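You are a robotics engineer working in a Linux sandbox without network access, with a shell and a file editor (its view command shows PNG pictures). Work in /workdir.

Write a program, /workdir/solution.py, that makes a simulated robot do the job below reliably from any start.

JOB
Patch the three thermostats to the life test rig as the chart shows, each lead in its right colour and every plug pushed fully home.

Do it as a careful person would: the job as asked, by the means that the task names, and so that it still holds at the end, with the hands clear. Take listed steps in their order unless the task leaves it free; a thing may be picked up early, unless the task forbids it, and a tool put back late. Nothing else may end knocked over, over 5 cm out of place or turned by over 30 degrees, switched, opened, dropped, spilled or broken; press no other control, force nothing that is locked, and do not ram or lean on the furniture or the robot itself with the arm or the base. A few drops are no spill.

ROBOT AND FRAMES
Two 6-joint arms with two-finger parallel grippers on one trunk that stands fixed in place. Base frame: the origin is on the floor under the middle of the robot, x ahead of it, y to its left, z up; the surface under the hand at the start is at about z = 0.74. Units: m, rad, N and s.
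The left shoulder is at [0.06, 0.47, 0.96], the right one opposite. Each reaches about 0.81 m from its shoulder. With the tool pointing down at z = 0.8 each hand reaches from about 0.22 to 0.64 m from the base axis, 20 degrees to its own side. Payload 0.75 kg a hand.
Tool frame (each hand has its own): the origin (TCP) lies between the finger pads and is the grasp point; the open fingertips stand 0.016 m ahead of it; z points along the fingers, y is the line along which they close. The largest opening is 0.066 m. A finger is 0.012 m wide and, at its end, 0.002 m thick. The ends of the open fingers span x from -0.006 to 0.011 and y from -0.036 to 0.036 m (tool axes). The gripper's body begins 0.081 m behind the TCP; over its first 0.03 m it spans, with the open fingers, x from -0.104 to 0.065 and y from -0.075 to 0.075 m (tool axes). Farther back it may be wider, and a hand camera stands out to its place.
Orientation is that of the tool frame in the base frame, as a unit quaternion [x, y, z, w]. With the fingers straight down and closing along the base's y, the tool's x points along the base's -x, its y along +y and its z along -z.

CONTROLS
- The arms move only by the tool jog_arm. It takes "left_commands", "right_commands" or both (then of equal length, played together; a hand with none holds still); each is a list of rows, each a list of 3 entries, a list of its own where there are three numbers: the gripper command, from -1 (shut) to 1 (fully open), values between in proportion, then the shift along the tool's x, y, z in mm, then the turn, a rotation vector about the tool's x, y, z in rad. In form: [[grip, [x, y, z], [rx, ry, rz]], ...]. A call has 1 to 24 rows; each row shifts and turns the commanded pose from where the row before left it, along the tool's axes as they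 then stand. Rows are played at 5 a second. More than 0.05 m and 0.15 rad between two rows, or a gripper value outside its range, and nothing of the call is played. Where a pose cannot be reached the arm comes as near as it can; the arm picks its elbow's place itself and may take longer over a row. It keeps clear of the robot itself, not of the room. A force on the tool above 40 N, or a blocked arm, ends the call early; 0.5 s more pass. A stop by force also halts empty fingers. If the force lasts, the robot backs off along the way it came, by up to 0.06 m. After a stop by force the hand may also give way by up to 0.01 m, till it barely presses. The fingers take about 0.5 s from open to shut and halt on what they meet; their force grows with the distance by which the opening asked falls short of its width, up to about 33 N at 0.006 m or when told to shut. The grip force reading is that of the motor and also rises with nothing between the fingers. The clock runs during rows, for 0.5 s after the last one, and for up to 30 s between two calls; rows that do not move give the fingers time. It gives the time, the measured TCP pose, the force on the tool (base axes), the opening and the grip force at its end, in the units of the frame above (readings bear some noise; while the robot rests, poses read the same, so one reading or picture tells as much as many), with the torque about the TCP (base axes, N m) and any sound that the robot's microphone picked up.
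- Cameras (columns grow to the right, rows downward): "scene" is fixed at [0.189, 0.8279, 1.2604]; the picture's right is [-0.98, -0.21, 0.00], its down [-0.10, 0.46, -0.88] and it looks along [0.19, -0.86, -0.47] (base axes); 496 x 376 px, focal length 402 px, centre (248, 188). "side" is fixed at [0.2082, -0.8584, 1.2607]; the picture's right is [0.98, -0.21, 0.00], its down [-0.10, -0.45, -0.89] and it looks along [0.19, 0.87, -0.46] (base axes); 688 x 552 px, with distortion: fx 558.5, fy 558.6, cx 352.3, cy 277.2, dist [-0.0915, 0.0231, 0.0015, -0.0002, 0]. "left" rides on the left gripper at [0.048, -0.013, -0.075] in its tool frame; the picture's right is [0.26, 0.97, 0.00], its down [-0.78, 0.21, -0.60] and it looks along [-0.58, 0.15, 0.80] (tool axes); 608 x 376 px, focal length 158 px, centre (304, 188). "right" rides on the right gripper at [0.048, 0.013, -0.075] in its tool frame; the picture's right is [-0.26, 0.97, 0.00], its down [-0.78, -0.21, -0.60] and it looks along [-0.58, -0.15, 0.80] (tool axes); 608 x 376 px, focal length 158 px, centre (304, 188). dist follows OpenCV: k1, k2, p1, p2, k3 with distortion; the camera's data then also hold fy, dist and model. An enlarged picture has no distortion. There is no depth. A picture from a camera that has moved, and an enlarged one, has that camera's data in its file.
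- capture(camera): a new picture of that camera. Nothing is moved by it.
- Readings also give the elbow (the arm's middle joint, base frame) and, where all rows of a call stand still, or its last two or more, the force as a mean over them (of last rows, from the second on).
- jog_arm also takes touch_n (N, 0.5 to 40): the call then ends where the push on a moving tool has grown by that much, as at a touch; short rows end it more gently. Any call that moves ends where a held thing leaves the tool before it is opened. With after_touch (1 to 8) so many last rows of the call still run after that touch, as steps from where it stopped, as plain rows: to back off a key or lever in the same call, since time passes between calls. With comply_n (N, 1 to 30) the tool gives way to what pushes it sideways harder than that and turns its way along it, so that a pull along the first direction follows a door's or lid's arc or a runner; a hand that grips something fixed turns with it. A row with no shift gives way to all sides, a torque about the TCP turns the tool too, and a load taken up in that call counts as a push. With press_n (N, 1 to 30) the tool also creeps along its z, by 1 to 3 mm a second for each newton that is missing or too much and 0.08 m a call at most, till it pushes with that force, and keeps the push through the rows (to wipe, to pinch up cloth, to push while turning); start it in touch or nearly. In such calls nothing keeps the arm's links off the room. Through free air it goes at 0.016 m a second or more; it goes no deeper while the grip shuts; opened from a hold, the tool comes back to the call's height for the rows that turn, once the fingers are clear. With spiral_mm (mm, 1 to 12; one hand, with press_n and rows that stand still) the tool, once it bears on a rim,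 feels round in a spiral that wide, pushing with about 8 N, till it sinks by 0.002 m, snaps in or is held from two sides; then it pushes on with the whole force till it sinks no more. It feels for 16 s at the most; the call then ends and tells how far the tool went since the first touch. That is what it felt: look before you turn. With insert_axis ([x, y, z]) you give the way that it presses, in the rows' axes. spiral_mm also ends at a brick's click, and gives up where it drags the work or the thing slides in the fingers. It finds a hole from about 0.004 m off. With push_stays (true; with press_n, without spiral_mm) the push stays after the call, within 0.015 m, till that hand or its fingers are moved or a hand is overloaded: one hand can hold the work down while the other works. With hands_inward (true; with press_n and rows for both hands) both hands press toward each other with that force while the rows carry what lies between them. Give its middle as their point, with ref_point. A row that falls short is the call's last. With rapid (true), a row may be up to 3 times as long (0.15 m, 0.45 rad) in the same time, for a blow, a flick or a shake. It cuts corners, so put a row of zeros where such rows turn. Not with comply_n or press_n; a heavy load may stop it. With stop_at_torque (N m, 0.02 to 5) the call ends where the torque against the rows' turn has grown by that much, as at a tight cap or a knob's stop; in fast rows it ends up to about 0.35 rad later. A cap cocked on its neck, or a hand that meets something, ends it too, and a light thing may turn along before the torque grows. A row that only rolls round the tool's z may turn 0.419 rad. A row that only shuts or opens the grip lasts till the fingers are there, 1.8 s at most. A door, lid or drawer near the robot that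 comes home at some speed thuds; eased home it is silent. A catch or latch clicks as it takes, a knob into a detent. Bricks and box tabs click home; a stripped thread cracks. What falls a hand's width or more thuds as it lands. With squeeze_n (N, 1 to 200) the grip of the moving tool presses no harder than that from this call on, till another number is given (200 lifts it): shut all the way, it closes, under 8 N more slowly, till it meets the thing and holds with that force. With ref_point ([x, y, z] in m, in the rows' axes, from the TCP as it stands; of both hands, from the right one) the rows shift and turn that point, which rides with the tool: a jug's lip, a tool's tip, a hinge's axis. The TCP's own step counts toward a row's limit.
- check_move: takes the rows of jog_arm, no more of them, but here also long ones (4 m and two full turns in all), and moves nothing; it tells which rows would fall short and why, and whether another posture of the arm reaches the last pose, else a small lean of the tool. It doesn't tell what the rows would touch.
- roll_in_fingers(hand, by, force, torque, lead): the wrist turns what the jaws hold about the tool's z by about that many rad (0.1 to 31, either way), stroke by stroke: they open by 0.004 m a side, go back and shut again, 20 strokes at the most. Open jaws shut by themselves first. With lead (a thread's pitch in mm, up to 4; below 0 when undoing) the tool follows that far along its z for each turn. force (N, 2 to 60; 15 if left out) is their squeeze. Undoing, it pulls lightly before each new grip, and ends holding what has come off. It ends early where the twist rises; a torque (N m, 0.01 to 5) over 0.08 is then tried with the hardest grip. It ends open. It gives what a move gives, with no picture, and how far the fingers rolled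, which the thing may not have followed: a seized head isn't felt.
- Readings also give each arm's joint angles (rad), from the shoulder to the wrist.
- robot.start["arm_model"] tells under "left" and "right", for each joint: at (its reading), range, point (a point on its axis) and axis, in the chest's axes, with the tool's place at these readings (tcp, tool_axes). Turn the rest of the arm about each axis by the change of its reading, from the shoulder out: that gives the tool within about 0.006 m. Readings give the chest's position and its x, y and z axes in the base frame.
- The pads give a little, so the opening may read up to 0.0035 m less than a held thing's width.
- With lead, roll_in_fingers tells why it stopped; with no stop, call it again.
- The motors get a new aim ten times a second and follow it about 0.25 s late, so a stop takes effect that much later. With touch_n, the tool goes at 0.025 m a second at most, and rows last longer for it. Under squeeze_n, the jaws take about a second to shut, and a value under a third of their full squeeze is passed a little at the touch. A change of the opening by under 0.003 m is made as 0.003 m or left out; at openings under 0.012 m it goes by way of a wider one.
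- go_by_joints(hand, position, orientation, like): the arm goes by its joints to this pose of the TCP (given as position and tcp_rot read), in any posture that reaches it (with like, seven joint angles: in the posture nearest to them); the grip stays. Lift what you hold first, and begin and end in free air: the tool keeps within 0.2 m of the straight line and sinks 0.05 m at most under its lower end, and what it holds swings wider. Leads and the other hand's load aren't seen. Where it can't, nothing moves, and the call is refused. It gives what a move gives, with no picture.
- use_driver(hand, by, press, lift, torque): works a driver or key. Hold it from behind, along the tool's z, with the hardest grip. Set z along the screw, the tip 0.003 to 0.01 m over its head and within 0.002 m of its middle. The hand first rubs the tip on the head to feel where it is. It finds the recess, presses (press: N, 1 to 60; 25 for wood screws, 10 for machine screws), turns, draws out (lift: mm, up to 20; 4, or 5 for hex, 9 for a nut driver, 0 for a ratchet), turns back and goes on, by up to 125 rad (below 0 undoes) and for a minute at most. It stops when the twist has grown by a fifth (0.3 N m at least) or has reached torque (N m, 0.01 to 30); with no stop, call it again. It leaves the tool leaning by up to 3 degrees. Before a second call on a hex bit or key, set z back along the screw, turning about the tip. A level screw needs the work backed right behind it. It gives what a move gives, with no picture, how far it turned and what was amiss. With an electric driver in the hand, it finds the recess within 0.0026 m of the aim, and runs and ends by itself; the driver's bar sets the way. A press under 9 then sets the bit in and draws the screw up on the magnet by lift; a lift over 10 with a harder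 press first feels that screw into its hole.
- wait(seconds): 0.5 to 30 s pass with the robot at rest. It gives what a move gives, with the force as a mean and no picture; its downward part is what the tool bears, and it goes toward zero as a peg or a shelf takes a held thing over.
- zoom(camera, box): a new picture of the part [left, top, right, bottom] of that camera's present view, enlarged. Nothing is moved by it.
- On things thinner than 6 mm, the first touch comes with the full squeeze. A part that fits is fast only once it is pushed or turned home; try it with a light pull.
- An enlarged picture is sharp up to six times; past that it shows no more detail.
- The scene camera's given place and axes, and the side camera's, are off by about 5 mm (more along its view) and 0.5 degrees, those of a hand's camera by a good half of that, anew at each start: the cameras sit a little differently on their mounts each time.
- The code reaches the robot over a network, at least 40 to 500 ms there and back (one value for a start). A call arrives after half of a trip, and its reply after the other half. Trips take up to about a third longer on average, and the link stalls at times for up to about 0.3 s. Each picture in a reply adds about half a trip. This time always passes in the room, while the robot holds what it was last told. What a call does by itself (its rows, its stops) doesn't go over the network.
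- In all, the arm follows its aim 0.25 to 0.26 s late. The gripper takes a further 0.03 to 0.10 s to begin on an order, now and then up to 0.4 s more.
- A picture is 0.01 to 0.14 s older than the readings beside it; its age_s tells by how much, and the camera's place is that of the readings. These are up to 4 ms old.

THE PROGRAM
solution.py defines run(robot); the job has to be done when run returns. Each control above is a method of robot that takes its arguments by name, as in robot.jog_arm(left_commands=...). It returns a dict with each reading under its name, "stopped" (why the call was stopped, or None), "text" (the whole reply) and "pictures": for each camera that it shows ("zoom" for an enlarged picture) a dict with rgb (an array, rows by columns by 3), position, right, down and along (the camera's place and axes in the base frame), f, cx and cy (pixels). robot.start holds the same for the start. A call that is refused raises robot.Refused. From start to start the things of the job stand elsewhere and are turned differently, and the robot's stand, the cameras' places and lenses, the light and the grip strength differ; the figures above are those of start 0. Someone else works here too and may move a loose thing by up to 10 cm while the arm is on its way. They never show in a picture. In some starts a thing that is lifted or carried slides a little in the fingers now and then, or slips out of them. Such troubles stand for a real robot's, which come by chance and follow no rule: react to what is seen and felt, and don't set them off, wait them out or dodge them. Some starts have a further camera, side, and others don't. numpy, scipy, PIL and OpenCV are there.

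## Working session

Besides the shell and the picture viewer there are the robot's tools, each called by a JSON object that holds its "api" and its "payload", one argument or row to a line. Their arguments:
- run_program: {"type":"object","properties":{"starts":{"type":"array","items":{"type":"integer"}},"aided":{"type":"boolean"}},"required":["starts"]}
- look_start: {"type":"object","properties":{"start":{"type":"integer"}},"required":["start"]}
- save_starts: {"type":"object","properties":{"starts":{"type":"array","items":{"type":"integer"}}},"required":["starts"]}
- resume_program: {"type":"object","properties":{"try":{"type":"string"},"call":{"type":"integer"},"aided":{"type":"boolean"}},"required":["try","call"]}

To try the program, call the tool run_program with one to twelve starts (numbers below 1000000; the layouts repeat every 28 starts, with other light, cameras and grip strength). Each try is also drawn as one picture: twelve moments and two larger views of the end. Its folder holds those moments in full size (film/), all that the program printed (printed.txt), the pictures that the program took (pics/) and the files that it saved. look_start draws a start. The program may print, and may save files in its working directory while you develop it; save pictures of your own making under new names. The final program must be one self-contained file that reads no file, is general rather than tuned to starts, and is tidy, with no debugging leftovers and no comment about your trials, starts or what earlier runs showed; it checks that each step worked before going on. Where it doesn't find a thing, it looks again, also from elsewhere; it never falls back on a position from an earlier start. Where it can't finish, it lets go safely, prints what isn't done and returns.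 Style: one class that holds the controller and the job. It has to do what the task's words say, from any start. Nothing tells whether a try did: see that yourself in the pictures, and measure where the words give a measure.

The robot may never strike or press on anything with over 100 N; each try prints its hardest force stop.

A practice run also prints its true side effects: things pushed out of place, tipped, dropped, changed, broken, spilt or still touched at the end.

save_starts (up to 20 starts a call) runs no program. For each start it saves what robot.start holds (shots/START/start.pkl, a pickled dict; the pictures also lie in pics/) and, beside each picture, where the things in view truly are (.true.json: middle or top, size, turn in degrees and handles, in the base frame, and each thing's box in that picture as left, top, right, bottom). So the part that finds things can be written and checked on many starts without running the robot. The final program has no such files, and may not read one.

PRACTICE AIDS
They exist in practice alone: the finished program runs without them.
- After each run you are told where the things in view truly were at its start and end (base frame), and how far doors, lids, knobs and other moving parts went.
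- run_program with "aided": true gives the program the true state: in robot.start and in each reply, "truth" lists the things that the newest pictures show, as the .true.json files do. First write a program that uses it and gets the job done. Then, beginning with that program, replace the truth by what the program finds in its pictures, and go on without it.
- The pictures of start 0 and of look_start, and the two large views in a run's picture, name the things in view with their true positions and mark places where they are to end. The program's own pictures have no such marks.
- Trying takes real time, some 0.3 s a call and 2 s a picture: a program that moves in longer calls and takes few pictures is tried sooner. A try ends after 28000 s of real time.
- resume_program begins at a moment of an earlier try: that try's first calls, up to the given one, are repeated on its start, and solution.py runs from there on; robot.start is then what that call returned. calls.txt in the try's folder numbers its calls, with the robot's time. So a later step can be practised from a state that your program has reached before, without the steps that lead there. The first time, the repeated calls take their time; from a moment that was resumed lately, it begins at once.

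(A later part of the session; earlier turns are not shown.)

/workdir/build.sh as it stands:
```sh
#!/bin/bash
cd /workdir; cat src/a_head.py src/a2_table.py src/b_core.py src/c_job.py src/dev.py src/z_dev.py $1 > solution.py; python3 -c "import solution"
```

```bash
cd /workdir && cat src/c_job.py src/dev.py src/z_dev.py
```

```text
    # ------------------------------------------------------------------ the leads

    def bench_z(self):
        return self.rig[2] - SOCKET_HEIGHT

    def clearance(self, point):
        """How far a point lies in front of the rig."""
        return (self.rig[:3] - point) @ self.rig_axes()[:, 0]

    def scan(self, arm, x, y):
        """Look down on the bench from one viewpoint, and find the plugs and which belong together."""
        eye, views = np.array([x, y, 1.04]), []
        tcp, tool = self.pose(arm)
        poses = [(np.r_[min(tcp[0], 0.44), tcp[1], 0.89], tool)] if tcp[2] < 0.87 else []
        first, last = np.degrees(np.arctan2([0.19 - x, self.rig[0] + 0.03 - x], eye[2] - BENCH_Z))
        for pitch in np.linspace(last - 20, first + 9, 3):
            tool = tool_axes(0, pitch)
            self.move(arm, *poses, (eye - tool @ arm.mount, tool), step=0.045, rest=2)
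            views.append(self.look(arm, [eye + [np.tan(np.radians(pitch + tilt)), across, -1]
                                         for tilt in (-12, 21) for across in (-0.85, 0.85)]))
            poses = []
        top = top_view(views, (0.15, y - 0.3), (self.rig[0] + 0.002, y + 0.3), 0.0008)
        plugs = []
        for colour in COLOURS:
            seated = [plug for plug in self.seated.values() if plug.colour == colour and abs(plug.origin[1] - y) < 0.28]
            free = [plug for plug in find_plugs(top, colour) if plug.body_share + 0.5 * plug.pin_share > 0.75]
            pair_plugs(top, colour, seated + free[:8])
            plugs += free
        self.dbg_scan(views, top, plugs)  #DBG
        return Record(top=top, plugs=plugs)

    def grip_pose(self, origin, yaw, grip):
        """The tool pose that holds a plug lying with this origin and heading, the fingertips on the bench."""
        tool = tool_axes(yaw, grip.pitch, grip.roll)
        pitch, roll = np.radians([grip.pitch, grip.roll])
        height = FINGER_END * np.cos(pitch) + HALF_WIDTH * (abs(np.sin(pitch)) + abs(np.sin(roll)))
        middle = np.r_[origin[:2], self.bench_z() + HALF_WIDTH] - rot(np.radians(yaw) * EZ)[:, 0] * grip.back
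        return middle + tool[:, 2] * (height - HALF_WIDTH) / tool[2, 2], tool

    def socket_pose(self, socket, pitch, roll):
        tool = self.rig_axes() @ tool_axes(0, pitch, roll)
        return self.sockets()[socket] - 0.018 * self.rig_axes()[:, 0] - 0.012 * tool[:, 2], tool

    def best_roll(self, arm, socket, pitch):
        """The score and the roll of the best posture for plugging into a socket."""
        return max((self.comfort(arm, *self.socket_pose(socket, pitch, -SIDE[arm.hand] * roll)) - 0.012 * roll,
                    -SIDE[arm.hand] * roll) for roll in (0, 10, 20, 28, 35))

    def plan_grip(self, plug, socket):
        """The best arm and grip for taking a plug straight to a socket, or None."""
        options = []
        for hand, arm in self.arms.items():
            if min(SIDE[hand] * plug.origin[1], SIDE[hand] * self.sockets()[socket][1]) < -0.1:
                continue
            for pitch in (10, 16, 22, 28):
                score = self.best_roll(arm, socket, pitch)[0] - 0.02 * abs(pitch - 17)
                grip = Record(hand=hand, pitch=pitch, roll=0, back=0.018)
                ease = self.comfort(arm, *self.grip_pose(plug.origin, heading(plug), grip))
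                if min(score + 0.3, ease) > 0.1:
                    options.append((score + ease, grip))
        return max(options, key=lambda option: option[0])[1] if options else None

    def plan_shift(self, scene, plug, socket=None):
        """An arm, a grip and a clear spot to lay a plug down, where it can be taken to the socket."""
        grips = [Record(hand=hand, pitch=pitch, roll=-SIDE[hand] * roll, back=0.018)
                 for hand in HANDS if SIDE[hand] * plug.origin[1] > -0.1
                 for pitch in (16, 0, 30, -15, 42) for roll in (0, 12)]
        for grip in grips:
            grip.score = (self.comfort(self.arms[grip.hand], *self.grip_pose(plug.origin, heading(plug), grip))
                          - 0.015 * abs(grip.pitch - 16) - 0.04 * abs(grip.roll))
        grips = sorted((grip for grip in grips if grip.score > -1), key=lambda grip: -grip.score)[:3]
        top = scene.top
        clutter = sum(tint(top.image, colour) > 0.4 for colour in COLOURS) + ~top.seen
        clutter = cv2.blur(clutter.astype(np.float32), (int(0.04 / top.cell), int(0.07 / top.cell)))
        aim = plug.origin[1] if socket is None else self.sockets()[socket][1]
        spots = np.array([[x, y, LYING_Z] for x in np.arange(0.37, self.rig[0] - 0.06, 0.015)
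                          for y in plug.origin[1] + np.arange(-0.2, 0.201, 0.01)])
        costs = (1 - sample(1 - clutter, project(top, spots - [0.012, 0, 0])[None])[0]
                 + 0.3 * norm(spots - plug.origin) + 0.2 * np.abs(spots[:, 1] - aim))
        if plug.mate and plug.mate.socket is not None:
            costs += 10 * np.clip(norm(spots - plug.mate.origin) - 0.2, 0, None)
        for spot in spots[np.argsort(costs)]:
            if norm(spot - plug.origin) < 0.025:
                continue
            takers = [hand for hand in HANDS if socket is None or SIDE[hand] * aim > -0.02]
            if all(SIDE[hand] * spot[1] < -0.03 for hand in takers):
                continue
            for grip in grips:
                if (SIDE[grip.hand] * spot[1] > -0.06
                        and self.comfort(self.arms[grip.hand], *self.grip_pose(spot, 0, grip)) > 0.1
                        and (socket is None or self.plan_grip(Record(origin=spot, axes=np.eye(3)), socket))):
                    return grip, spot
        raise Trouble("there is no place to lay the plug down")

    def refit(self, arm, plug, margin=0.008, reaches=(20, 12, 8, 5, 3, 3)):
        """Look closely at a plug on the bench, and make sure that it is still there."""
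        view = self.look(arm, plug_box(plug.origin, plug.axes, margin))
        fit = fit_plug(view, plug.origin, plug.axes, plug.colour, (0.004, 0.004, 0.002, 0.08, 0.06, 0.15), reaches)
        self.dbg_view("near", view, [fit])  #DBG
        if not fit or fit.body_share < 0.4 or norm(fit.origin - plug.origin) > 0.009:
            raise Trouble("the plug is not where it was")
        return fit

    def see_held(self, arm, also=()):
        """Look at the plug in the fingers and update its pose there. Gives the view."""
        held = arm.held
        tcp, tool = self.pose(arm)
        view = self.look(arm, np.vstack([plug_box(tcp + tool @ held.origin, tool @ held.axes, 0.005), *also]))
        tcp, tool = self.pose(arm)
        origin, axes = tcp + tool @ held.origin, tool @ held.axes
        fits = []
        for ahead, down in ((0, 0), (0.006, 0), (-0.006, 0), (0, 0.004), (0.012, 0), (0.006, 0.004), (-0.012, 0)):
            fit = fit_plug(view, origin + axes @ [ahead, 0, -down], axes, held.colour,
                           (0.003, 0.001, 0.002, 0.03, 0.1, 0.03), (14, 9, 6, 4, 3))
            fits += [fit] if fit else []
            if fit and fit.body_share > 0.55:
                break
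        fit = max(fits, key=lambda fit: fit.body_share, default=None)
        self.dbg_view("held", view, [fit])  #DBG
        if not fit or fit.body_share < 0.35:
            raise Trouble("the plug does not sit well in the fingers")
        held.origin, held.axes = (fit.origin - tcp) @ tool, tool.T @ fit.axes
        return view

    def touch_bench(self, arm, tcp, tool):
        """Lower the fingertips till they rest lightly on the bench. Gives how much too high they stand."""
        usual = np.median(arm.touches) if arm.touches else 0.0
        self.move(arm, (tcp + (usual + 0.001) * EZ, tool), step=0.008)
        for _ in range(5):
            height = self.pose(arm)[0][2]
            lower = np.r_[tcp[:2], height - 0.0025]
            self.steer(arm, self.fine_goal(arm, np.zeros(3), lower, tool, (0.3, 0.3, 1)))
            if height - self.pose(arm)[0][2] < 0.0009:
                break
        self.ease(arm)
        return self.pose(arm)[0][2] - tcp[2] - usual

    def ease(self, arm):
        """Take the load off the hand, and leave it where it is."""
        aim = arm.q + np.clip(arm.lead, -0.5 * self.PLAY, 0.5 * self.PLAY)
        self.jog(arm, self.rows_through(arm, [aim], 0.012, rest=0), aim)

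    def pick(self, plug, grip):
        """Take a plug off the bench. The fingers come down shut, so that no cable gets between them."""
        arm = self.use(grip.hand)
        arm.grip = -0.97

        def above(height):
            tcp, tool = self.grip_pose(plug.origin, heading(plug), grip)
            return tcp - (arm.jaw_middle or 0.0) * tool[:, 1] + height * EZ, tool

        self.move(arm, above(0.11), above(0.06), step=0.04, rest=2)
        plug = self.refit(arm, plug)
        self.move(arm, above(0.035))
        self.move(arm, above(0.016), step=0.012, rest=2)
        self.set_opening(arm, 0.026 if arm.jaw_middle is None else 0.020)
        plug = self.refit(arm, plug, 0.006, (12, 8, 5, 3))
        tcp, tool = above(0.015)
        if abs((tcp - self.pose(arm)[0]) @ tool[:, 1]) > 0.001:
            self.steer(arm, self.fine_goal(arm, FINGER_END * EZ, tcp + FINGER_END * tool[:, 2], tool, (1, 1, 0.3)))
        too_high = self.touch_bench(arm, *above(0))
        self.say("touch %.1f" % (too_high * 1e3), (self.pose(arm)[0] - above(0)[0]) * 1e3)  #DBG
        if too_high > 0.007:
            raise Trouble("a finger stands on something beside the plug")
        tcp, tool = self.pose(arm)
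        arm.held = Record(colour=plug.colour, origin=(plug.origin - tcp) @ tool, axes=tool.T @ plug.axes,
                          grip=grip, home=(tcp, tool))
        arm.held.origin[1] = arm.jaw_middle or arm.held.origin[1]
        arm.held.axes = tool_axes(0, grip.pitch).T
        opening = self.set_opening(arm, 0)
        self.say("opening", opening)  #DBG
        if not 0.009 < opening < 0.0128:
            raise Trouble("the fingers did not close on the plug alone")
        arm.touches.append(tcp[2] - above(0)[0][2])
        self.move(arm, (tcp + 0.025 * EZ - 0.004 * plug.axes[:, 0], tool), step=0.015)
        self.see_held(arm)
        if arm.jaw_middle is None:
            arm.jaw_middle = arm.held.origin[1]
        return arm

    def holding(self, arm, origin, axes):
        """The tool pose that puts the held plug at this pose."""
        tool = axes @ arm.held.axes.T
        return origin - tool @ arm.held.origin, tool

    def carry(self, arm, tcp, tool):
        """Carry the held plug over the other leads and down to a tool pose."""
        start, turned = self.pose(arm)
        height = self.bench_z() + 0.082
        start = start - self.rig_axes()[:, 0] * max(0.05 - self.clearance(start), 0)
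        for pose in ((np.r_[start[:2], height], turned), (np.r_[tcp[:2], height], tool), (tcp, tool)):
            miss = self.move(arm, pose, step=0.02)
            self.say("carry miss %.1f" % (miss * 1e3), self.reading[arm.hand + "_ft_force"])  #DBG
            if miss > 0.012 and self.move(arm, pose) > 0.012:
                raise Trouble("the lead has caught on something")

    def lay_down(self, arm, tcp, tool):
        self.move(arm, (tcp + 0.003 * EZ, tool), step=0.015)
        self.let_go(arm)

    def let_go(self, arm):
        arm.held = None
        self.set_opening(arm, 0.021)
        tcp, tool = self.pose(arm)
        self.move(arm, (tcp + 0.03 * (EZ - tool[:, 2]), tool), step=0.02, rest=0)

    def shift(self, scene, plug, socket=None):
        grip, spot = self.plan_shift(scene, plug, socket)
        self.say("shift to", spot * 1e3, grip)  #DBG
        arm = self.pick(plug, grip)
        tcp, tool = self.grip_pose(spot, 0, grip)
        self.carry(arm, tcp + 0.03 * EZ, tool)
        self.lay_down(arm, tcp + np.median(arm.touches) * EZ, tool)

    # ------------------------------------------------------------------ plugging in

    def insert(self, arm, socket):
        """Bring the held plug to a socket, guide its pin in and push it home."""
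        held, rig_axes, mouth = arm.held, self.rig_axes(), self.sockets()[socket]
        inward = rig_axes[:, 0]
        pitch = np.degrees(np.arcsin(held.axes[2, 0]))
        axes = rig_axes @ rot(np.radians(self.best_roll(arm, socket, pitch)[1]) * EX)

        def before(gap):
            return self.holding(arm, mouth - (gap + PIN_LENGTH) * inward, axes)

        def pin_tip():
            return held.origin + PIN_LENGTH * held.axes[:, 0]

        def offset():
            tcp, tool = self.pose(arm)
            return (tcp + tool @ pin_tip() - mouth) @ rig_axes

        def guide(depth, across=(0, 0), wrist_only=False):
            target = mouth + rig_axes @ np.r_[depth, across]
            self.steer(arm, self.fine_goal(arm, pin_tip(), target, axes @ held.axes.T, (0.15, 1, 1), wrist_only))
            self.say("  guide", depth, wrist_only, offset() * 1e3, self.reading[arm.hand + "_ft_force"])  #DBG

        self.carry(arm, *before(0.026))
        self.move(arm, before(0.017), step=0.01, rest=2)
        view = self.see_held(arm, [mouth + rig_axes @ [0, y, z] for y in (-0.012, 0.012) for z in (-0.012, 0.012)])
        ring = fit_ring(view, mouth, rig_axes, slack=0.05)
        self.dbg_ring(view, ring, mouth, socket)  #DBG
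        if ring and ring.share > 0.35 and ring.kind == RING_KINDS[socket % 6]:
            mouth = ring.centre
        for gap in (0.009, 0.002):
            self.move(arm, before(gap), step=0.008, rest=2)
            self.say("  gap", gap, offset() * 1e3)  #DBG
        if norm(offset()[1:]) > 0.0004:
            guide(offset()[0], wrist_only=True)
        for across in ((0, 0), (0, 0), (0, 0), (0, 0.001), (0, -0.001), (0.001, 0), (-0.001, 0), (0, 0)):
            guide(0.004, across)
            if offset()[0] > 0.002:
                break
        else:
            self.move(arm, before(0.02))
            raise Trouble("the pin does not find the socket")
        goal = self.solve(arm, *self.holding(arm, mouth, axes), arm.q)
        tcp, tool, joint_axes, points = self.true_chain(arm, goal)
        give = np.cross(joint_axes, mouth - points) @ inward / self.STIFFNESS
        snapped = False
        for force in (0, 7, 14, 20, 26, 31):
            reading = self.steer(arm, goal, force * give, step=0.005)
            self.dbg_push(arm, force, offset(), goal)  #DBG
            snapped = "snap" in reading["text"]
            if snapped or reading["stopped"]:
                break
        self.ease(arm)
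        self.dbg_after(arm, mouth)  #DBG
        self.let_go(arm)
        self.seated[socket] = Record(colour=held.colour, origin=mouth, axes=axes, socket=socket, home=snapped)

    # ------------------------------------------------------------------ the job

    def in_the_way(self, scene, socket, but):
        """Free plugs that a plug in this socket would cover."""
        return [plug for plug in scene.plugs if plug is not but and self.clearance(body_middle(plug)) < 0.06
                and abs(body_middle(plug)[1] - self.sockets()[socket][1]) < 0.025]

    def next_plug(self, scene, station, patience):
        """The plug to handle next at a station, and its socket."""
        open_links = [link for link in self.connections
                      if link.station == station and not all(socket in self.seated for socket in link.sockets)]
        for link in open_links:
            for done, socket in (link.sockets, link.sockets[::-1]):
                if done in self.seated:
                    mate = self.seated[done].mate
                    if not mate or mate.socket is not None:
                        raise Trouble("the other end of the lead is not to be seen")
                    return mate, socket
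        options = []
        for link in open_links:
            ys = self.sockets()[list(link.sockets), 1]
            leads = [(plug, plug.mate) for plug in scene.plugs if plug.colour == link.colour and plug.mate
                     and plug.mate.socket is None and body_middle(plug)[1] > body_middle(plug.mate)[1]]
            outward = 0.1 * (1 - station)
            lead = min(leads, key=lambda lead: abs(lead[0].origin[1] + lead[1].origin[1] - ys.sum() - 2 * outward),
                       default=None)
            if lead:
                travel = (ys.sum() - lead[0].origin[1] - lead[1].origin[1]) / 2
                if abs(travel) < 0.16 + 0.05 * patience:
                    first = int(travel < 0)
                    options.append((min(self.clearance(body_middle(plug)) for plug in lead),
                                    lead[first], link.sockets[first]))
        if not options:
            raise Trouble("no lead of the right colour is to be seen")
        return min(options, key=lambda option: option[0])[1:]

    def recover(self):
        """Lay down what the fingers hold, and draw the hands up."""
        for arm in self.arms.values():
            try:
                if arm.held:
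                    tcp, tool = arm.held.home
                    if norm(self.pose(arm)[0] - tcp) > 0.04:
                        self.carry(arm, tcp + 0.03 * EZ, tool)
                    self.lay_down(arm, tcp, tool)
            except Trouble:
                self.let_go(arm)

    def patch_station(self, station):
        sockets = range(6 * station, 6 * station + 6)
        middle = self.sockets()[sockets, 1].mean()
        hand, troubles = "left" if middle > -0.1 else "right", 0
        for _ in range(24):
            if all(socket in self.seated for socket in sockets):
                break
            try:
                y = middle + (0, 0.06, -0.06)[troubles % 3]
                hand = hand if SIDE[hand] * y > -0.06 else HANDS[y < 0]
                scene = self.scan(self.use(hand), 0.30, y)
                plug, socket = self.next_plug(scene, station, troubles)
                blockers = self.in_the_way(scene, socket, plug)
                grip = self.plan_grip(plug, socket)
                self.say("== socket", socket, plug.colour, plug.origin * 1e3, round(heading(plug)), grip, len(blockers))  #DBG
                if blockers:
                    self.shift(scene, blockers[0])
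                elif grip:
                    hand = grip.hand
                    self.insert(self.pick(plug, grip), socket)
                else:
                    self.shift(scene, plug, socket)
                troubles = 0
            except Trouble as trouble:
                self.say("TROUBLE", trouble)  #DBG
                troubles += 1
                self.recover()
                if troubles > 5:
                    break

    def do_job(self):
        self.survey_rig()
        self.dbg_point("survey")  #DBG
        for station in (0, 2, 1):
            self.patch_station(station)
            self.dbg_point("station%d" % station)  #DBG
        for arm in self.arms.values():
            self.park(arm)


import pickle, time, sys, os
np.set_printoptions(precision=2, suppress=True, linewidth=200, floatmode='fixed')
class Spy:
    """dev only: counts calls"""
    def __init__(s, robot, n=0): s.r = robot; s.n = n; s.start = robot.start; s.Refused = robot.Refused; s.last = robot.start
    def __getattr__(s, k):
        f = getattr(s.r, k)
        def g(**kw):
            s.n += 1; s.last = f(**kw); return s.last
        return g
def checkpoint(P, name):
    d = {k: v for k, v in P.__dict__.items() if k != 'robot'}
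    pickle.dump((P.robot.n, d), open(f'cp_{name}.pkl', 'wb')); print('checkpoint', name, 'call', P.robot.n)
def restore(robot, path):
    n, d = pickle.load(open(path, 'rb')); P = Patcher.__new__(Patcher); P.__dict__.update(d); P.robot = Spy(robot, n); return P
def slim(v):
    d = dict(v.__dict__); d['image'] = v.image.round().astype(np.uint8)
    if 'arm' in d: d['arm'] = Record(hand=v.arm.hand, mount=v.arm.mount, mount_axes=v.arm.mount_axes, errors=v.arm.errors.copy())
    return Record(**d)
def draw(v, plugs=(), rings=(), name=None, axes=np.eye(3)):
    im = np.ascontiguousarray(np.clip(v.image, 0, 255).astype(np.uint8)[..., ::-1])
    for p in plugs:
        if p is None: continue
        pts = plug_outline(v, p.origin, p.axes, 5)[0]
        if len(pts):
            for u in project(v, pts @ p.axes.T + p.origin): cv2.circle(im, tuple(int(x) for x in u.round()), 0, (255, 255, 0), 1)
    for r in rings:
        if r is None: continue
        t = np.linspace(0, 6.3, 40)
        for u in project(v, r.centre + r.radius * (np.cos(t)[:, None] * axes[:, 1] + np.sin(t)[:, None] * axes[:, 2])):
            cv2.circle(im, tuple(int(x) for x in u.round()), 1, (0, 255, 0), -1)
    if name: cv2.imwrite(name, im)
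    return im

class Dev(Patcher):
    out = None; k = 0; pushes = []
    def say(s, *a):
        if Dev.out is None: Dev.out = open('log.txt', 'w')
        a = [' '.join(f'{k}={v:.3g}' if not isinstance(v, str) else v for k, v in x.__dict__.items()) if isinstance(x, Record) else x for x in a]
        print('%3d' % s.robot.n, *a, file=Dev.out, flush=True)
    def dbg_point(s, name):
        d = {k: v for k, v in s.__dict__.items() if k != 'robot'}
        pickle.dump((s.robot.n, d), open(f'cp_{name}.pkl', 'wb')); s.say('checkpoint', name)
    def dbg_scan(s, views, top, plugs):
        s.dbg_point('%03d' % s.robot.n)
        im = draw(top, plugs)
        for p in plugs + list(s.seated.values()):
            m = getattr(p, 'mate', None)
            if m: cv2.line(im, *[tuple(int(x) for x in project(top, e.origin - .038 * e.axes[:, 0])) for e in (p, m)], (255, 0, 255), 1)
        cv2.imwrite('d%03d_top.jpg' % s.robot.n, im)
        pickle.dump(([slim(v) for v in views], slim(top), s.seated, s.rig), open('d%03d_top.pkl' % s.robot.n, 'wb'))
        s.say('scan', ' '.join('%s%.0f/%.0f%s' % (p.colour[0], p.origin[0] * 1e3, p.origin[1] * 1e3, '' if getattr(p, 'mate', None) and p.margin > 6 else '?') for p in sorted(plugs, key=lambda p: -p.origin[1])))
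    def dbg_view(s, tag, view, fits):
        draw(view, fits, name='d%03d_%s.jpg' % (s.robot.n, tag)); f = fits[0]; arm = view.arm; tcp, tool = s.pose(arm)
        pickle.dump((slim(view), f, tcp, tool, arm.held), open('d%03d_%s.pkl' % (s.robot.n, tag), 'wb'))
        if f is None: s.say(tag, None); return
        s.say(tag, (f.origin if tag == 'near' else (f.origin - tcp) @ tool) * 1e3, np.degrees(rotvec(f.axes if tag == 'near' else tool_axes(0, arm.held.grip.pitch) @ tool.T @ f.axes)), '%.2f %.2f' % (f.body_share, f.pin_share))
    def dbg_ring(s, view, ring, mouth, socket):
        s.say('ring', *([(ring.centre - mouth) * 1e3, '%.2f' % ring.share, ring.kind] if ring else [None]))
    def dbg_push(s, arm, force, off, goal):
        r = s.reading; F = np.array(r.get(arm.hand + '_mean force', r[arm.hand + '_ft_force'])); tool = s.pose(arm)[1]
        s.say('  push', force, off * 1e3, F, np.degrees(rotvec(tool @ s.true_chain(arm, goal)[1].T)), 'SNAP' if 'snap' in r['text'] else '', (r['stopped'] or '')[:90])
        Dev.pushes.append((arm.hand, force, arm.q.copy(), arm.lead.copy(), F, np.array(r[arm.hand + '_moment']), off, 'snap' in r['text'], r['stopped'], s.true_chain(arm, arm.q)))
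        pickle.dump(Dev.pushes, open('pushes.pkl', 'wb'))
    def dbg_after(s, arm, mouth):
        try: s.see_held(arm)
        except Trouble: pass
        tcp, tool = s.pose(arm); s.say('  shoulder', (tcp + tool @ arm.held.origin - mouth) * 1e3, s.reading[arm.hand + '_ft_force'])

def run(robot):
    P = Dev(Spy(robot)); t0 = time.time()
    try: P.do_job()
    finally:
        L = open('log.txt').read()
        print('seated', len(P.seated), 'snapped', sum(p.home for p in P.seated.values()), 'troubles', L.count('TROUBLE'), 'shifts', L.count('shift to'), 'real %.0f s' % (time.time() - t0))
```

```bash
cd /workdir && ./build.sh
```

```text
(no output)
```

{"api": "run_program", "payload": {
  "starts": [0,8]
}}

```text
start 0: the program ran to its end; ended at 1641 s after 1334 calls; force stops 1, the hardest at 40 N; side effects: none; picture: runs/012_start0/film.png
truly, at the start (base frame, m): red test lead middle [0.367, 0.401, 0.743]; red test plug middle [0.465, 0.383, 0.746], turned -111.0 degrees; red test plug middle [0.452, 0.348, 0.746], turned -111.0 degrees; blue test lead middle [0.304, 0.297, 0.743]; blue test plug middle [0.402, 0.276, 0.746], turned -113.0 degrees; blue test plug middle [0.387, 0.241, 0.746], turned -113.0 degrees; yellow test lead middle [0.381, 0.224, 0.743]; yellow test plug middle [0.478, 0.238, 0.746], turned -123.0 degrees; yellow test plug middle [0.457, 0.206, 0.746], turned -123.0 degrees; red test lead middle [0.358, 0.03, 0.743]; red test plug middle [0.456, 0.009, 0.746], turned -113.0 degrees; red test plug middle [0.441, -0.026, 0.746], turned -113.0 degrees; blue test lead middle [0.306, -0.079, 0.743]; blue test plug middle [0.406, -0.068, 0.746], turned -95.0 degrees; blue test plug middle [0.403,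 -0.106, 0.746], turned -95.0 degrees; yellow test lead middle [0.368, 0.139, 0.743]
truly, at the end (base frame, m): red test lead middle [0.41, 0.285, 0.761]; red test plug middle [0.503, 0.344, 0.776], turned -90.0 degrees; red test plug middle [0.504, 0.228, 0.776], turned -90.0 degrees; blue test lead middle [0.41, 0.25, 0.76]; blue test plug middle [0.504, 0.308, 0.776], turned -90.0 degrees; blue test plug middle [0.504, 0.192, 0.776], turned -90.0 degrees; yellow test lead middle [0.42, 0.193, 0.76]; yellow test plug middle [0.504, 0.272, 0.776], turned -90.0 degrees; yellow test plug middle [0.504, 0.156, 0.776], turned -90.0 degrees; red test lead middle [0.414, 0.027, 0.759]; red test plug middle [0.504, 0.094, 0.776], turned -90.0 degrees; red test plug middle [0.499, -0.022, 0.775], turned -90.0 degrees; blue test lead middle [0.392, -0.003, 0.758]; blue test plug middle [0.494, 0.022, 0.775], turned -90.0 degrees; blue test plug middle [0.48, -0.058, 0.779], turned -106.0 degrees; yellow test lead middle [0.451, 0.006, 0.781]
seated 18 snapped 15 troubles 14 shifts 3 real 1959 s

start 8: the program ran to its end; ended at 1040 s after 778 calls; force stops 1, the hardest at 40 N; side effects: none; picture: runs/012_start8/film.png
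truly, at the start (base frame, m): red test lead middle [0.351, 0.362, 0.743]; red test plug middle [0.443, 0.403, 0.746], turned -77.0 degrees; red test plug middle [0.452, 0.366, 0.746], turned -77.0 degrees; blue test lead middle [0.371, 0.253, 0.743]; blue test plug middle [0.455, 0.31, 0.746], turned -67.0 degrees; blue test plug middle [0.469, 0.275, 0.746], turned -66.0 degrees; yellow test lead middle [0.326, 0.2, 0.744]; yellow test plug middle [0.422, 0.231, 0.746], turned -81.0 degrees; yellow test plug middle [0.425, 0.193, 0.746], turned -84.0 degrees; red test lead middle [0.361, 0.029, 0.743]; red test plug middle [0.458, 0.067, 0.746], turned -73.0 degrees; red test plug middle [0.456, 0.029, 0.746], turned -74.0 degrees; blue test lead middle [0.364, -0.027, 0.743]; blue test plug middle [0.462, -0.012, 0.746], turned -91.0 degrees; blue test plug middle [0.463, -0.05, 0.746], turned -93.0 degrees; yellow test lead middle [0.469, 0.219, 0.744]
truly, at the end (base frame, m): red test lead middle [0.46, 0.336, 0.761]; red test plug middle [0.554, 0.394, 0.776], turned -90.0 degrees; red test plug middle [0.553, 0.278, 0.776], turned -90.0 degrees; blue test lead middle [0.46, 0.3, 0.759]; blue test plug middle [0.554, 0.358, 0.776], turned -90.0 degrees; blue test plug middle [0.554, 0.242, 0.776], turned -90.0 degrees; yellow test lead middle [0.459, 0.032, 0.761]; yellow test plug middle [0.553, 0.108, 0.776], turned -90.0 degrees; yellow test plug middle [0.543, -0.045, 0.773], turned -93.0 degrees; red test lead middle [0.361, 0.029, 0.743]; red test plug middle [0.458, 0.067, 0.746], turned -74.0 degrees; red test plug middle [0.456, 0.029, 0.746], turned -75.0 degrees; blue test lead middle [0.457, 0.032, 0.76]; blue test plug middle [0.554, 0.072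, 0.776], turned -90.0 degrees; blue test plug middle [0.552, -0.008, 0.776], turned -91.0 degrees; yellow test lead middle [0.526, 0.235, 0.763]
seated 13 snapped 11 troubles 15 shifts 1 real 1112 s
```

```bash
cd /workdir && cat runs/012_start0/log.txt | cut -c1-190 | head -330
```

```text
 37 checkpoint survey
 43 checkpoint 043
 43 scan r483/383 r469/347 b419/274 b404/239 y495/234 y474/202 y487/144 y482/106 r475/5 r460/-30
 43 == socket 5 yellow [474.25 202.16 745.90] -33 left pitch=16 roll=0 back=0.018 1
 43 shift to [430.00 183.72 746.00] left pitch=16 roll=0 back=0.018 score=1
 45 near [485.87 145.24 748.27] [ 0.10 -0.16 -7.84] 0.94 0.44
 49 near [485.79 145.57 747.74] [ 0.40  0.05 -7.76] 0.84 0.79
 53 touch 0.5 [ 0.71 -0.42  0.50]
 54 opening 0.0108
 56 held [-16.76   1.67  16.94] [ 0.08 -0.30  0.45] 0.60 0.27
 57 carry miss 1.9 [0.0, -0.7, -6.1]
 58 carry miss 3.0 [7.0, -5.8, -3.4]
 59 carry miss 2.3 [1.2, -0.1, 3.4]
 68 checkpoint 068
 68 scan r483/383 r469/347 b419/275 b405/239 y495/234 y474/202 y432/195 y480/108 r475/6 r460/-30
 68 == socket 5 yellow [474.48 202.00 745.93] -33 left pitch=16 roll=0 back=0.018 0
 70 near [473.64 202.62 747.97] [  0.39  -0.50 -32.86] 0.92 0.62
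 74 near [473.67 202.91 747.79] [  0.41  -0.13 -32.78] 0.89 0.46
 79 touch 0.1 [0.32 0.62 0.59]
 80 opening 0.0108
 82 held [-18.44   1.39  17.04] [-0.34 -0.98 -0.28] 0.62 0.62
 83 carry miss 1.0 [1.1, 0.1, -6.7]
 84 carry miss 1.3 [-6.4, 7.3, 2.2]
 85 carry miss 0.7 [0.9, -0.6, 3.7]
 87 held [-18.71   1.67  17.47] [ 0.99 -1.60  0.10] 0.64 0.38
 87 ring [ 0.00 -0.10 -0.19] 0.75 yellow
 88   gap 0.009 [-8.56  1.52  0.28]
 89   gap 0.002 [-2.87 -1.11 -0.44]
 90   guide -0.0028742424658071797 True [-1.34  0.70 -0.23] [-7.4, 5.9, 3.4]
 91   guide 0.004 False [ 1.68 -0.23 -0.36] [-12.3, 8.3, 5.1]
 92   guide 0.004 False [ 2.08  0.22 -0.31] [-10.4, 6.9, 4.7]
 93   push 0 [ 2.74 -0.92 -5.94] [-22.86  13.47   7.28] [0.84 1.47 0.02]  
 94   push 7 [ 8.26 -0.71 -4.65] [-23.62  10.29   3.94] [ 0.53  1.11 -0.25]  
 95   push 14 [ 8.47 -0.97 -4.57] [-22.32   3.66  -2.97] [ 0.50  1.00 -0.02]  
 96   push 20 [18.39 -0.19 -0.33] [-23.91   3.01  -8.50] [-0.33 -0.50  0.11] SNAP 
 98 held [-17.05   1.18  11.94] [ 2.29 -6.89 -0.04] 0.48 0.00
 98   shoulder [-0.62 -0.25  4.58] [-3.0, 1.5, -2.3]
106 checkpoint 106
106 scan r483/383 r469/347 b419/274 b404/241 y490/232 y480/109? r475/5 r460/-30
106 == socket 2 yellow [489.94 231.86 746.11] -6 left pitch=16 roll=0 back=0.018 0
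108 near [489.48 232.32 748.27] [ 0.43  0.12 -5.92] 0.92 0.59
112 near [489.75 232.69 748.02] [ 0.17 -0.28 -5.92] 0.86 0.82
116 touch 0.1 [-0.13  0.45  0.60]
117 opening 0.0108
119 held [-17.71   1.30  16.41] [-0.12 -0.77 -0.26] 0.66 0.27
120 carry miss 0.7 [1.1, 0.5, -5.8]
121 carry miss 1.3 [8.8, -5.6, -4.2]
122 carry miss 1.3 [2.0, -0.3, 3.7]
124 held [-18.10   1.52  16.96] [-0.04 -1.26  0.03] 0.63 0.48
124 ring [ 0.00 -0.04  0.14] 0.74 white
125   gap 0.009 [-10.00   0.23   0.02]
126   gap 0.002 [-1.66 -0.50  0.18]
127   guide -0.0016558833019735097 True [-1.36 -0.14  0.18] [-5.8, 3.1, 2.0]
128   guide 0.004 False [ 1.50  0.22 -0.45] [-11.5, 4.3, 5.1]
129   guide 0.004 False [ 1.50  0.20 -0.44] [-10.6, 3.7, 4.9]
130   guide 0.004 False [ 1.48  0.18 -0.52] [-10.3, 4.2, 3.7]
131   guide 0.004 False [ 1.48  0.18 -0.52] [-10.7, 3.7, 6.3]
132   guide 0.004 False [ 1.58  0.08 -0.62] [-14.5, 4.4, 7.7]
133   guide 0.004 False [ 1.58  0.08 -0.62] [-13.6, 4.5, 8.3]
134   guide 0.004 False [ 1.58  0.08 -0.62] [-12.7, 4.7, 7.3]
135   guide 0.004 False [ 1.58 -0.02 -0.72] [-11.9, 4.1, 6.4]
136 TROUBLE the pin does not find the socket
137 carry miss 1.5 [0.1, 0.9, -5.9]
138 carry miss 1.5 [-7.3, 4.3, 1.3]
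139 carry miss 2.9 [1.1, -1.2, 3.2]
148 checkpoint 148
148 scan r483/383 r469/347 b419/274 b404/241 y492/234 y441/196 y481/109
148 == socket 2 yellow [491.53 233.74 745.75] -2 left pitch=16 roll=0 back=0.018 0
150 near [489.84 234.82 748.74] [-12.20  -1.01  -1.46] 0.93 0.61
154 near [489.84 235.15 748.88] [-11.39  -0.78  -1.12] 0.83 0.72
158 touch 0.1 [ 0.48 -0.32  0.65]
159 opening 0.0108
161 held [-17.33   1.28  15.38] [ 0.22  1.06 -0.38] 0.51 0.33
162 carry miss 1.6 [3.3, -1.1, -4.5]
163 carry miss 1.6 [6.4, -4.7, -4.4]
164 carry miss 2.2 [-0.8, 2.3, 3.1]
166 held [-17.61   1.31  15.74] [ 0.05  0.59 -0.49] 0.47 0.41
166 ring [-0.00  0.07 -0.07] 0.68 white
167   gap 0.009 [-9.22 -0.90  0.54]
168   gap 0.002 [-2.62  0.48 -0.30]
169   guide -0.0026179268683450578 True [-1.48 -0.47  0.22] [-6.7, 1.8, 2.1]
170   guide 0.004 False [3.38 0.02 0.77] [-8.8, 4.3, 1.7]
171   push 0 [ 6.80 -0.26 -2.74] [-20.72   7.15   8.12] [0.37 1.26 0.37]  
172   push 7 [10.07 -0.33 -3.01] [-24.35   5.88   5.11] [0.08 1.14 0.10]  
173   push 14 [10.25 -0.31 -3.23] [-31.16   6.18   5.13] [0.13 1.14 0.45]  
174   push 20 [17.50 -0.54 -0.32] [-27.32   3.36  -9.16] [-0.55 -0.37  0.35] SNAP 
176 held [-16.59   1.47  14.83] [-0.09  0.12 -0.27] 0.55 0.00
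176   shoulder [ 0.26 -0.01  0.09] [0.7, -1.4, -0.2]
184 checkpoint 184
184 scan r483/383 r469/347 b420/274 b404/241 y441/196 y481/109 r475/5 r460/-30
184 == socket 3 red [468.98 346.81 746.03] -21 left pitch=10 roll=0 back=0.018 0
186 near [468.29 346.68 748.48] [  0.59  -0.06 -20.60] 0.94 0.53
190 near [468.73 346.57 748.04] [ -0.19  -0.77 -20.83] 0.92 0.61
194 touch -0.5 [ 1.33 -0.69  0.06]
195 opening 0.0108
197 held [-17.16   1.39  13.80] [-0.89 -1.66 -0.22] 0.62 0.60
198 carry miss 0.5 [0.8, 0.6, -7.2]
199 carry miss 1.3 [-7.3, 5.3, 1.2]
200 carry miss 1.2 [0.6, -0.5, 3.5]
202 held [-16.85   1.62  13.62] [ 0.44 -1.24  0.29] 0.66 0.33
202 ring [ 0.00 -0.08  0.05] 0.83 red
203   gap 0.009 [-8.80  0.29  0.01]
204   gap 0.002 [-2.24  0.21  0.10]
205   guide 0.004 False [ 1.53  0.27 -0.14] [-9.3, 4.8, 5.9]
206   guide 0.004 False [ 1.53  0.23 -0.04] [-10.9, 4.7, 4.5]
207   guide 0.004 False [ 1.53  0.23 -0.04] [-7.9, 3.4, 3.8]
208   guide 0.004 False [ 1.71  0.27 -0.05] [-8.1, 2.6, 5.7]
209   guide 0.004 False [1.72 0.25 0.02] [-8.2, 3.8, 3.7]
210   guide 0.004 False [1.72 0.35 0.11] [-9.5, 4.2, 3.6]
211   guide 0.004 False [1.73 0.23 0.12] [-9.3, 4.4, 3.2]
212   guide 0.004 False [1.73 0.23 0.12] [-7.0, 0.6, 2.9]
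213 TROUBLE the pin does not find the socket
214 carry miss 0.8 [0.6, -0.2, -6.2]
215 carry miss 1.3 [8.2, -3.1, -4.0]
216 carry miss 0.6 [-0.9, -1.4, 3.5]
225 checkpoint 225
225 scan r485/380 r470/347 b419/274 b404/241 y441/196 y481/109
225 == socket 3 red [470.43 347.43 745.97] -17 left pitch=10 roll=0 back=0.018 0
227 near [469.98 347.40 748.78] [  0.60   0.06 -16.37] 0.95 0.56
231 near [469.88 347.54 748.15] [  0.28  -0.07 -16.46] 0.91 0.65
235 touch -0.5 [-0.69 -0.46  0.08]
236 opening 0.0108
238 held [-19.51   1.63  14.61] [ 0.94 -1.25  0.18] 0.70 0.63
239 carry miss 0.8 [-0.5, 0.0, -5.8]
240 carry miss 1.1 [-7.6, 6.0, 1.1]
241 carry miss 2.0 [1.6, -0.3, 3.6]
243 held [-19.09   1.62  14.33] [ 1.32 -0.48  0.36] 0.67 0.12
243 ring [-0.00  0.09  0.01] 0.76 red
244   gap 0.009 [-8.44  0.02  0.67]
245   gap 0.002 [-2.70  0.90 -0.89]
246   guide -0.002697040552065736 True [ 0.73 -0.90  0.03] [-1.4, -0.3, 2.0]
247   guide 0.004 False [1.40 0.20 0.07] [-10.3, 6.5, 4.7]
248   guide 0.004 False [1.40 0.20 0.07] [-12.3, 5.2, 4.5]
249   guide 0.004 False [1.50 0.20 0.17] [-10.6, 6.1, 4.2]
250   guide 0.004 False [ 1.58  0.03 -0.04] [-16.6, 7.9, 7.6]
251   guide 0.004 False [1.46 0.09 0.04] [-11.8, 5.3, 4.1]
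252   guide 0.004 False [ 1.54 -0.08 -0.18] [-10.2, 4.1, 7.6]
253   guide 0.004 False [ 1.54 -0.08 -0.28] [-7.2, 2.8, 7.2]
254   guide 0.004 False [ 1.54 -0.08 -0.28] [-11.4, 3.8, 7.0]
255 TROUBLE the pin does not find the socket
256 carry miss 1.3 [0.5, -0.5, -6.4]
257 carry miss 2.0 [7.9, -2.9, -4.8]
258 carry miss 1.5 [1.4, 0.6, 2.7]
267 checkpoint 267
267 scan r486/378 r472/348 b419/275 b404/241 y441/196 y481/109 r475/6 r460/-29 b426/-69?
267 == socket 3 red [471.94 347.83 745.89] -11 left pitch=10 roll=0 back=0.018 0
269 near [471.14 346.93 748.76] [  0.58   0.39 -10.49] 0.96 0.36
273 near [471.42 347.13 748.25] [  0.21   0.03 -10.54] 0.92 0.97
277 touch -0.4 [ 2.55 -0.94  0.15]
278 opening 0.0108
280 held [-15.58   1.60  14.53] [ 0.43 -1.63  0.19] 0.73 0.59
281 carry miss 1.1 [-0.2, 0.3, -5.6]
282 carry miss 1.6 [-7.0, 5.4, 1.8]
283 carry miss 1.6 [0.3, 0.1, 2.7]
285 held [-15.06   1.48  14.11] [ 0.31 -0.55  0.25] 0.70 0.11
285 ring [ 0.00 -0.02 -0.09] 0.72 red
286   gap 0.009 [-9.40  0.34 -0.27]
287   gap 0.002 [-1.82  0.51 -0.02]
288   guide -0.0018241082091286023 True [-1.49 -0.89  0.21] [-4.5, 2.8, 1.7]
289   guide 0.004 False [ 1.08 -0.24 -0.02] [-10.9, 4.5, 5.0]
290   guide 0.004 False [ 1.08 -0.24 -0.12] [-9.7, 4.1, 6.0]
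291   guide 0.004 False [ 1.19 -0.30 -0.12] [-9.8, 4.2, 4.2]
292   guide 0.004 False [ 1.38 -0.18 -0.13] [-16.6, 6.5, 8.0]
293   guide 0.004 False [ 1.35 -0.10 -0.20] [-9.9, 5.0, 4.7]
294   guide 0.004 False [ 1.35 -0.10 -0.20] [-13.3, 5.8, 5.5]
295   guide 0.004 False [ 1.35 -0.10 -0.10] [-11.7, 5.3, 4.8]
296   guide 0.004 False [ 1.35 -0.08 -0.11] [-11.4, 5.4, 4.9]
297 TROUBLE the pin does not find the socket
298 carry miss 0.8 [0.8, 1.0, -6.4]
299 carry miss 1.1 [8.1, -3.7, -4.7]
300 carry miss 1.2 [1.1, 0.5, 3.6]
309 checkpoint 309
309 scan r485/376 r473/348 b419/274 b404/241 y441/196 y481/109 r475/5 r460/-30
309 == socket 3 red [473.39 347.95 746.10] -5 left pitch=10 roll=0 back=0.018 0
311 near [472.13 347.82 748.90] [ 0.38  0.13 -5.02] 0.96 0.44
315 near [472.23 347.73 748.34] [ 0.26  0.65 -4.96] 0.92 0.74
320 touch -0.3 [ 1.74 -0.22  0.17]
321 opening 0.0108
323 held [-16.43   1.59  14.02] [ 0.23 -0.62  0.30] 0.68 0.87
324 carry miss 0.9 [-0.3, 0.3, -6.3]
325 carry miss 2.9 [-7.0, 5.1, 1.8]
326 carry miss 0.8 [0.9, 0.4, 2.9]
328 held [-16.20   1.64  13.95] [ 0.09 -0.17  0.46] 0.66 0.27
328 ring [ 0.00 -0.11 -0.07] 0.79 red
329   gap 0.009 [-9.17  0.51  0.51]
330   gap 0.002 [-2.95 -0.04  0.45]
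331   guide -0.002945600503388763 True [-3.16 -0.23  0.25] [-6.6, 3.6, 1.1]
332   guide 0.004 False [1.71 0.70 0.03] [-14.1, 6.6, 4.3]
333   guide 0.004 False [1.74 0.70 0.11] [-13.4, 6.5, 5.6]
334   guide 0.004 False [ 1.84  0.68 -0.12] [-10.2, 4.1, 6.3]
335   guide 0.004 False [ 1.85  0.64 -0.15] [-8.1, 2.9, 7.9]
336   guide 0.004 False [ 1.91  0.56 -0.50] [-15.8, 8.4, 8.0]
337   guide 0.004 False [ 1.91  0.56 -0.50] [-10.3, 4.6, 7.9]
338   guide 0.004 False [ 1.91  0.46 -0.60] [-9.1, 5.5, 8.5]
339   guide 0.004 False [ 1.90  0.35 -0.67] [-13.7, 7.6, 8.4]
340 TROUBLE the pin does not find the socket
341 carry miss 0.8 [0.5, 0.6, -6.3]
342 carry miss 1.3 [8.6, -3.4, -4.1]
343 carry miss 1.2 [2.2, 0.1, 3.8]
352 checkpoint 352
352 scan r483/373 r474/347 b419/274 b404/241 y441/195 y480/109
352 == socket 3 red [473.74 347.05 746.06] -1 left pitch=10 roll=0 back=0.018 0
354 near [473.06 347.22 748.68] [ 0.21  0.29 -0.24] 0.95 0.58
358 near [473.13 347.10 748.30] [ 0.12  0.38 -0.20] 0.93 0.87
362 touch -0.0 [2.04 0.37 0.30]
363 opening 0.0108
365 held [-16.36   1.35  13.85] [ 0.95 -0.87 -0.31] 0.71 0.80
366 carry miss 0.9 [-0.6, 0.7, -5.8]
367 carry miss 1.8 [-8.5, 5.7, 1.6]
368 carry miss 0.5 [3.1, -0.3, 2.4]
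370 held [-16.26   1.62  13.79] [ 1.64 -0.73  0.21] 0.76 0.04
370 ring [-0.00  0.10  0.04] 0.71 red
371   gap 0.009 [-8.67 -0.63 -0.21]
372   gap 0.002 [-2.56  1.10 -0.67]
373   guide -0.002555881405379764 True [-0.67 -0.20 -0.05] [-4.6, 3.8, 2.5]
374   guide 0.004 False [ 1.56  0.80 -0.06] [-10.2, 4.8, 4.1]
375   guide 0.004 False [ 1.54  0.72 -0.04] [-11.7, 5.5, 4.1]
376   guide 0.004 False [ 1.54  0.72 -0.04] [-11.2, 5.7, 4.6]
377   guide 0.004 False [ 1.74  0.53 -0.17] [-13.3, 6.1, 7.0]
378   guide 0.004 False [ 1.62  0.54 -0.25] [-12.3, 6.9, 7.1]
379   guide 0.004 False [ 1.62  0.35 -0.31] [-14.6, 7.4, 7.7]
380   guide 0.004 False [ 1.72  0.42 -0.21] [-14.4, 8.2, 7.2]
381   guide 0.004 False [ 1.70  0.27 -0.28] [-13.8, 7.0, 7.2]
382 TROUBLE the pin does not find the socket
383 carry miss 0.7 [0.1, -0.7, -6.4]
384 carry miss 2.1 [8.3, -4.6, -4.7]
385 carry miss 1.2 [0.9, 0.7, 3.9]
394 checkpoint 394
394 scan r482/372 r475/350 b419/275 b404/241 y441/196 y480/109 r475/6 r460/-30 b426/-68?
394 == socket 3 red [474.86 350.09 746.04] 5 left pitch=10 roll=0 back=0.018 0
396 near [473.60 349.40 748.86] [-0.03  0.25  6.56] 0.95 0.41
400 near [473.98 349.58 748.33] [0.06 0.03 6.60] 0.91 0.94
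403 touch 0.1 [ 1.72 -0.90  0.36]
404 opening 0.0108
406 held [-16.17   1.42  14.10] [ 0.99 -0.12 -0.18] 0.75 0.47
407 carry miss 1.3 [0.1, -0.2, -7.2]
408 carry miss 1.5 [-7.7, 5.4, 1.6]
409 carry miss 1.4 [2.1, -1.1, 3.4]
411 held [-15.75   1.69  17.36] [  2.96 -17.73   1.53] 0.65 0.18
411 ring [ 0.00 -0.01  0.30] 0.76 red
412   gap 0.009 [-9.12  0.11 -0.03]
413   gap 0.002 [-1.89  0.83 -0.63]
414   guide -0.0018879600326691414 True [ 0.52 -0.68 -0.58] [-1.5, -0.4, 1.9]
415   guide 0.004 False [ 0.46 -1.23 -1.74] [-12.1, 5.6, 2.1]
416   guide 0.004 False [ 0.56 -1.22 -1.74] [-8.0, 2.6, 2.8]
417   guide 0.004 False [ 0.56 -1.22 -1.84] [-12.8, 5.8, 1.4]
418   guide 0.004 False [ 0.27 -1.06 -0.18] [-14.3, 5.7, 1.4]
419   guide 0.004 False [ 1.95  0.08 -2.74] [-10.1, 4.6, 2.3]
420   guide 0.004 False [ 4.04  0.32 -2.81] [3.9, -2.5, -5.3]
421   push 0 [10.97 -0.02  0.08] [-17.67   7.69   4.72] [ 0.15  0.65 -0.45]  
422   push 7 [13.15 -0.21 -0.58] [-20.85   6.27   5.81] [ 0.15  0.43 -0.45]  
423   push 14 [19.65 -0.05  1.20] [-22.50   3.96   1.76] [ 0.14 -1.06 -0.18] SNAP 
425 held [-12.45   1.75  18.90] [  1.08 -16.24   1.08] 0.57 0.00
425   shoulder [ 0.17  0.07 -0.27] [1.6, -0.7, 0.7]
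433 checkpoint 433
433 scan r481/374 b419/274 b405/243 y441/196 y480/109 r475/5 r460/-30
433 == socket 0 red [481.31 373.88 746.06] 34 left pitch=16 roll=0 back=0.018 0
435 near [480.47 373.84 748.27] [ 0.07 -0.81 34.89] 0.94 0.88
439 near [480.71 374.03 747.82] [-0.21 -0.80 34.85] 0.94 0.93
443 touch 0.5 [ 0.24 -0.25  0.79]
444 opening 0.0108
446 held [-16.85   1.79  17.03] [ 0.73 -1.10  0.61] 0.69 0.67
447 carry miss 1.5 [0.0, 0.3, -6.8]
448 carry miss 0.8 [7.0, -4.6, -4.0]
449 carry miss 0.8 [0.4, -1.1, 2.7]
451 held [-17.05   1.93  17.18] [ 0.48 -1.33  0.81] 0.67 0.39
451 ring [-0.00  0.10  0.20] 0.79 white
452   gap 0.009 [-9.22  0.84  0.19]
453   gap 0.002 [-2.68 -1.02  0.11]
454   guide -0.00267535744452755 True [-2.39  0.07  0.13] [-6.5, 2.0, 2.4]
455   guide 0.004 False [3.14 0.54 0.21] [-7.6, 2.0, 2.8]
456   push 0 [11.36  0.60 -0.71] [-16.44   3.12   8.01] [-0.01  0.95  0.23]  
457   push 7 [15.20  0.38 -0.80] [-19.38   3.35   2.70] [0.12 0.26 0.01] SNAP 
459 held [-16.66   1.73  16.29] [-0.04 -1.67  0.72] 0.65 0.04
459   shoulder [-1.30  0.18 -0.05] [-3.0, 0.8, 1.2]
467 checkpoint 467
467 scan b419/274 b405/243 y441/196 y480/109 r475/5 r460/-30
467 == socket 4 blue [405.01 243.24 745.75] -17 left pitch=10 roll=0 back=0.018 0
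469 near [405.27 243.84 747.63] [  1.92  -0.30 -17.26] 0.74 0.44
473 near [405.31 244.05 747.44] [  0.64  -0.48 -17.02] 0.86 0.65
477 touch -0.3 [ 1.96 -0.75  0.06]
478 opening 0.0108
480 held [-16.19   1.65  14.54] [ 1.62 -0.94 -0.02] 0.74 0.60
481 carry miss 1.1 [-0.9, 0.7, -6.7]
482 carry miss 1.9 [-7.0, 6.9, 1.2]
483 carry miss 1.2 [1.9, -0.9, 3.2]
485 held [-15.88   1.69  14.19] [ 0.77 -0.44  0.35] 0.60 0.35
485 ring [-0.00  0.20 -0.14] 0.79 blue
486   gap 0.009 [-9.33  0.40  0.79]
487   gap 0.002 [-2.02  0.21 -0.31]
488   guide 0.004 False [ 1.04 -0.42 -0.31] [-13.6, 6.8, 4.2]
489   guide 0.004 False [ 1.02 -0.35 -0.35] [-12.6, 6.9, 3.8]
490   guide 0.004 False [ 1.10 -0.29 -0.42] [-7.4, 2.9, 4.6]
491   guide 0.004 False [ 1.44 -0.20 -0.28] [-4.3, 0.5, 5.1]
492   guide 0.004 False [ 1.42 -0.24 -0.35] [-13.8, 6.7, 4.9]
493   guide 0.004 False [ 1.50 -0.28 -0.32] [-13.8, 6.4, 5.0]
494   guide 0.004 False [ 1.48 -0.32 -0.39] [-13.2, 8.2, 6.5]
495   guide 0.004 False [ 1.48 -0.32 -0.39] [-11.1, 3.9, 5.7]
496 TROUBLE the pin does not find the socket
497 carry miss 1.1 [0.0, 0.0, -5.9]
498 carry miss 3.2 [6.2, -6.5, -4.2]
499 carry miss 1.0 [2.4, -0.3, 3.5]
508 checkpoint 508
508 scan b432/284 b406/241 y441/195 y481/108
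508 == socket 4 blue [406.48 240.60 745.75] -17 left pitch=10 roll=0 back=0.018 0
510 near [406.80 241.81 747.64] [ -0.30  -0.92 -16.98] 0.92 0.85
514 near [406.85 241.61 747.56] [  0.50  -0.73 -16.86] 0.86 0.94
518 touch 2.2 [ 2.69 -1.18  2.57]
519 opening 0.0108
521 held [-15.25   1.59  16.87] [ 1.78 -0.75 -0.07] 0.70 0.61
522 carry miss 0.8 [0.9, -0.1, -6.8]
523 carry miss 1.4 [-7.3, 6.5, 1.9]
524 carry miss 1.0 [1.7, -1.9, 2.7]
526 held [-15.02   1.67  16.13] [ 2.66 -1.06  0.32] 0.60 0.37
526 ring [-0.00  0.29  0.11] 0.76 blue
527   gap 0.009 [-9.23  0.19  0.27]
528   gap 0.002 [-2.72 -0.06 -0.36]
529   guide 0.004 False [ 1.32  0.09 -0.42] [-15.4, 7.7, 5.0]
530   guide 0.004 False [ 1.32 -0.01 -0.43] [-14.1, 7.3, 6.4]
531   guide 0.004 False [ 1.32 -0.01 -0.43] [-13.5, 6.6, 6.5]
532   guide 0.004 False [ 1.32 -0.11 -0.43] [-14.1, 7.2, 6.3]
533   guide 0.004 False [ 1.36 -0.12 -0.48] [-16.9, 8.9, 7.6]
534   guide 0.004 False [ 1.34 -0.21 -0.55] [-15.0, 6.8, 6.8]
535   guide 0.004 False [ 1.34 -0.32 -0.65] [-13.0, 5.8, 7.4]
536   guide 0.004 False [ 1.34 -0.32 -0.65] [-12.4, 6.6, 7.4]
537 TROUBLE the pin does not find the socket
538 carry miss 1.7 [2.7, -1.6, -4.7]
539 carry miss 2.0 [7.5, -5.4, -4.4]
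540 carry miss 3.2 [-2.6, 4.3, 2.2]
549 checkpoint 549
```

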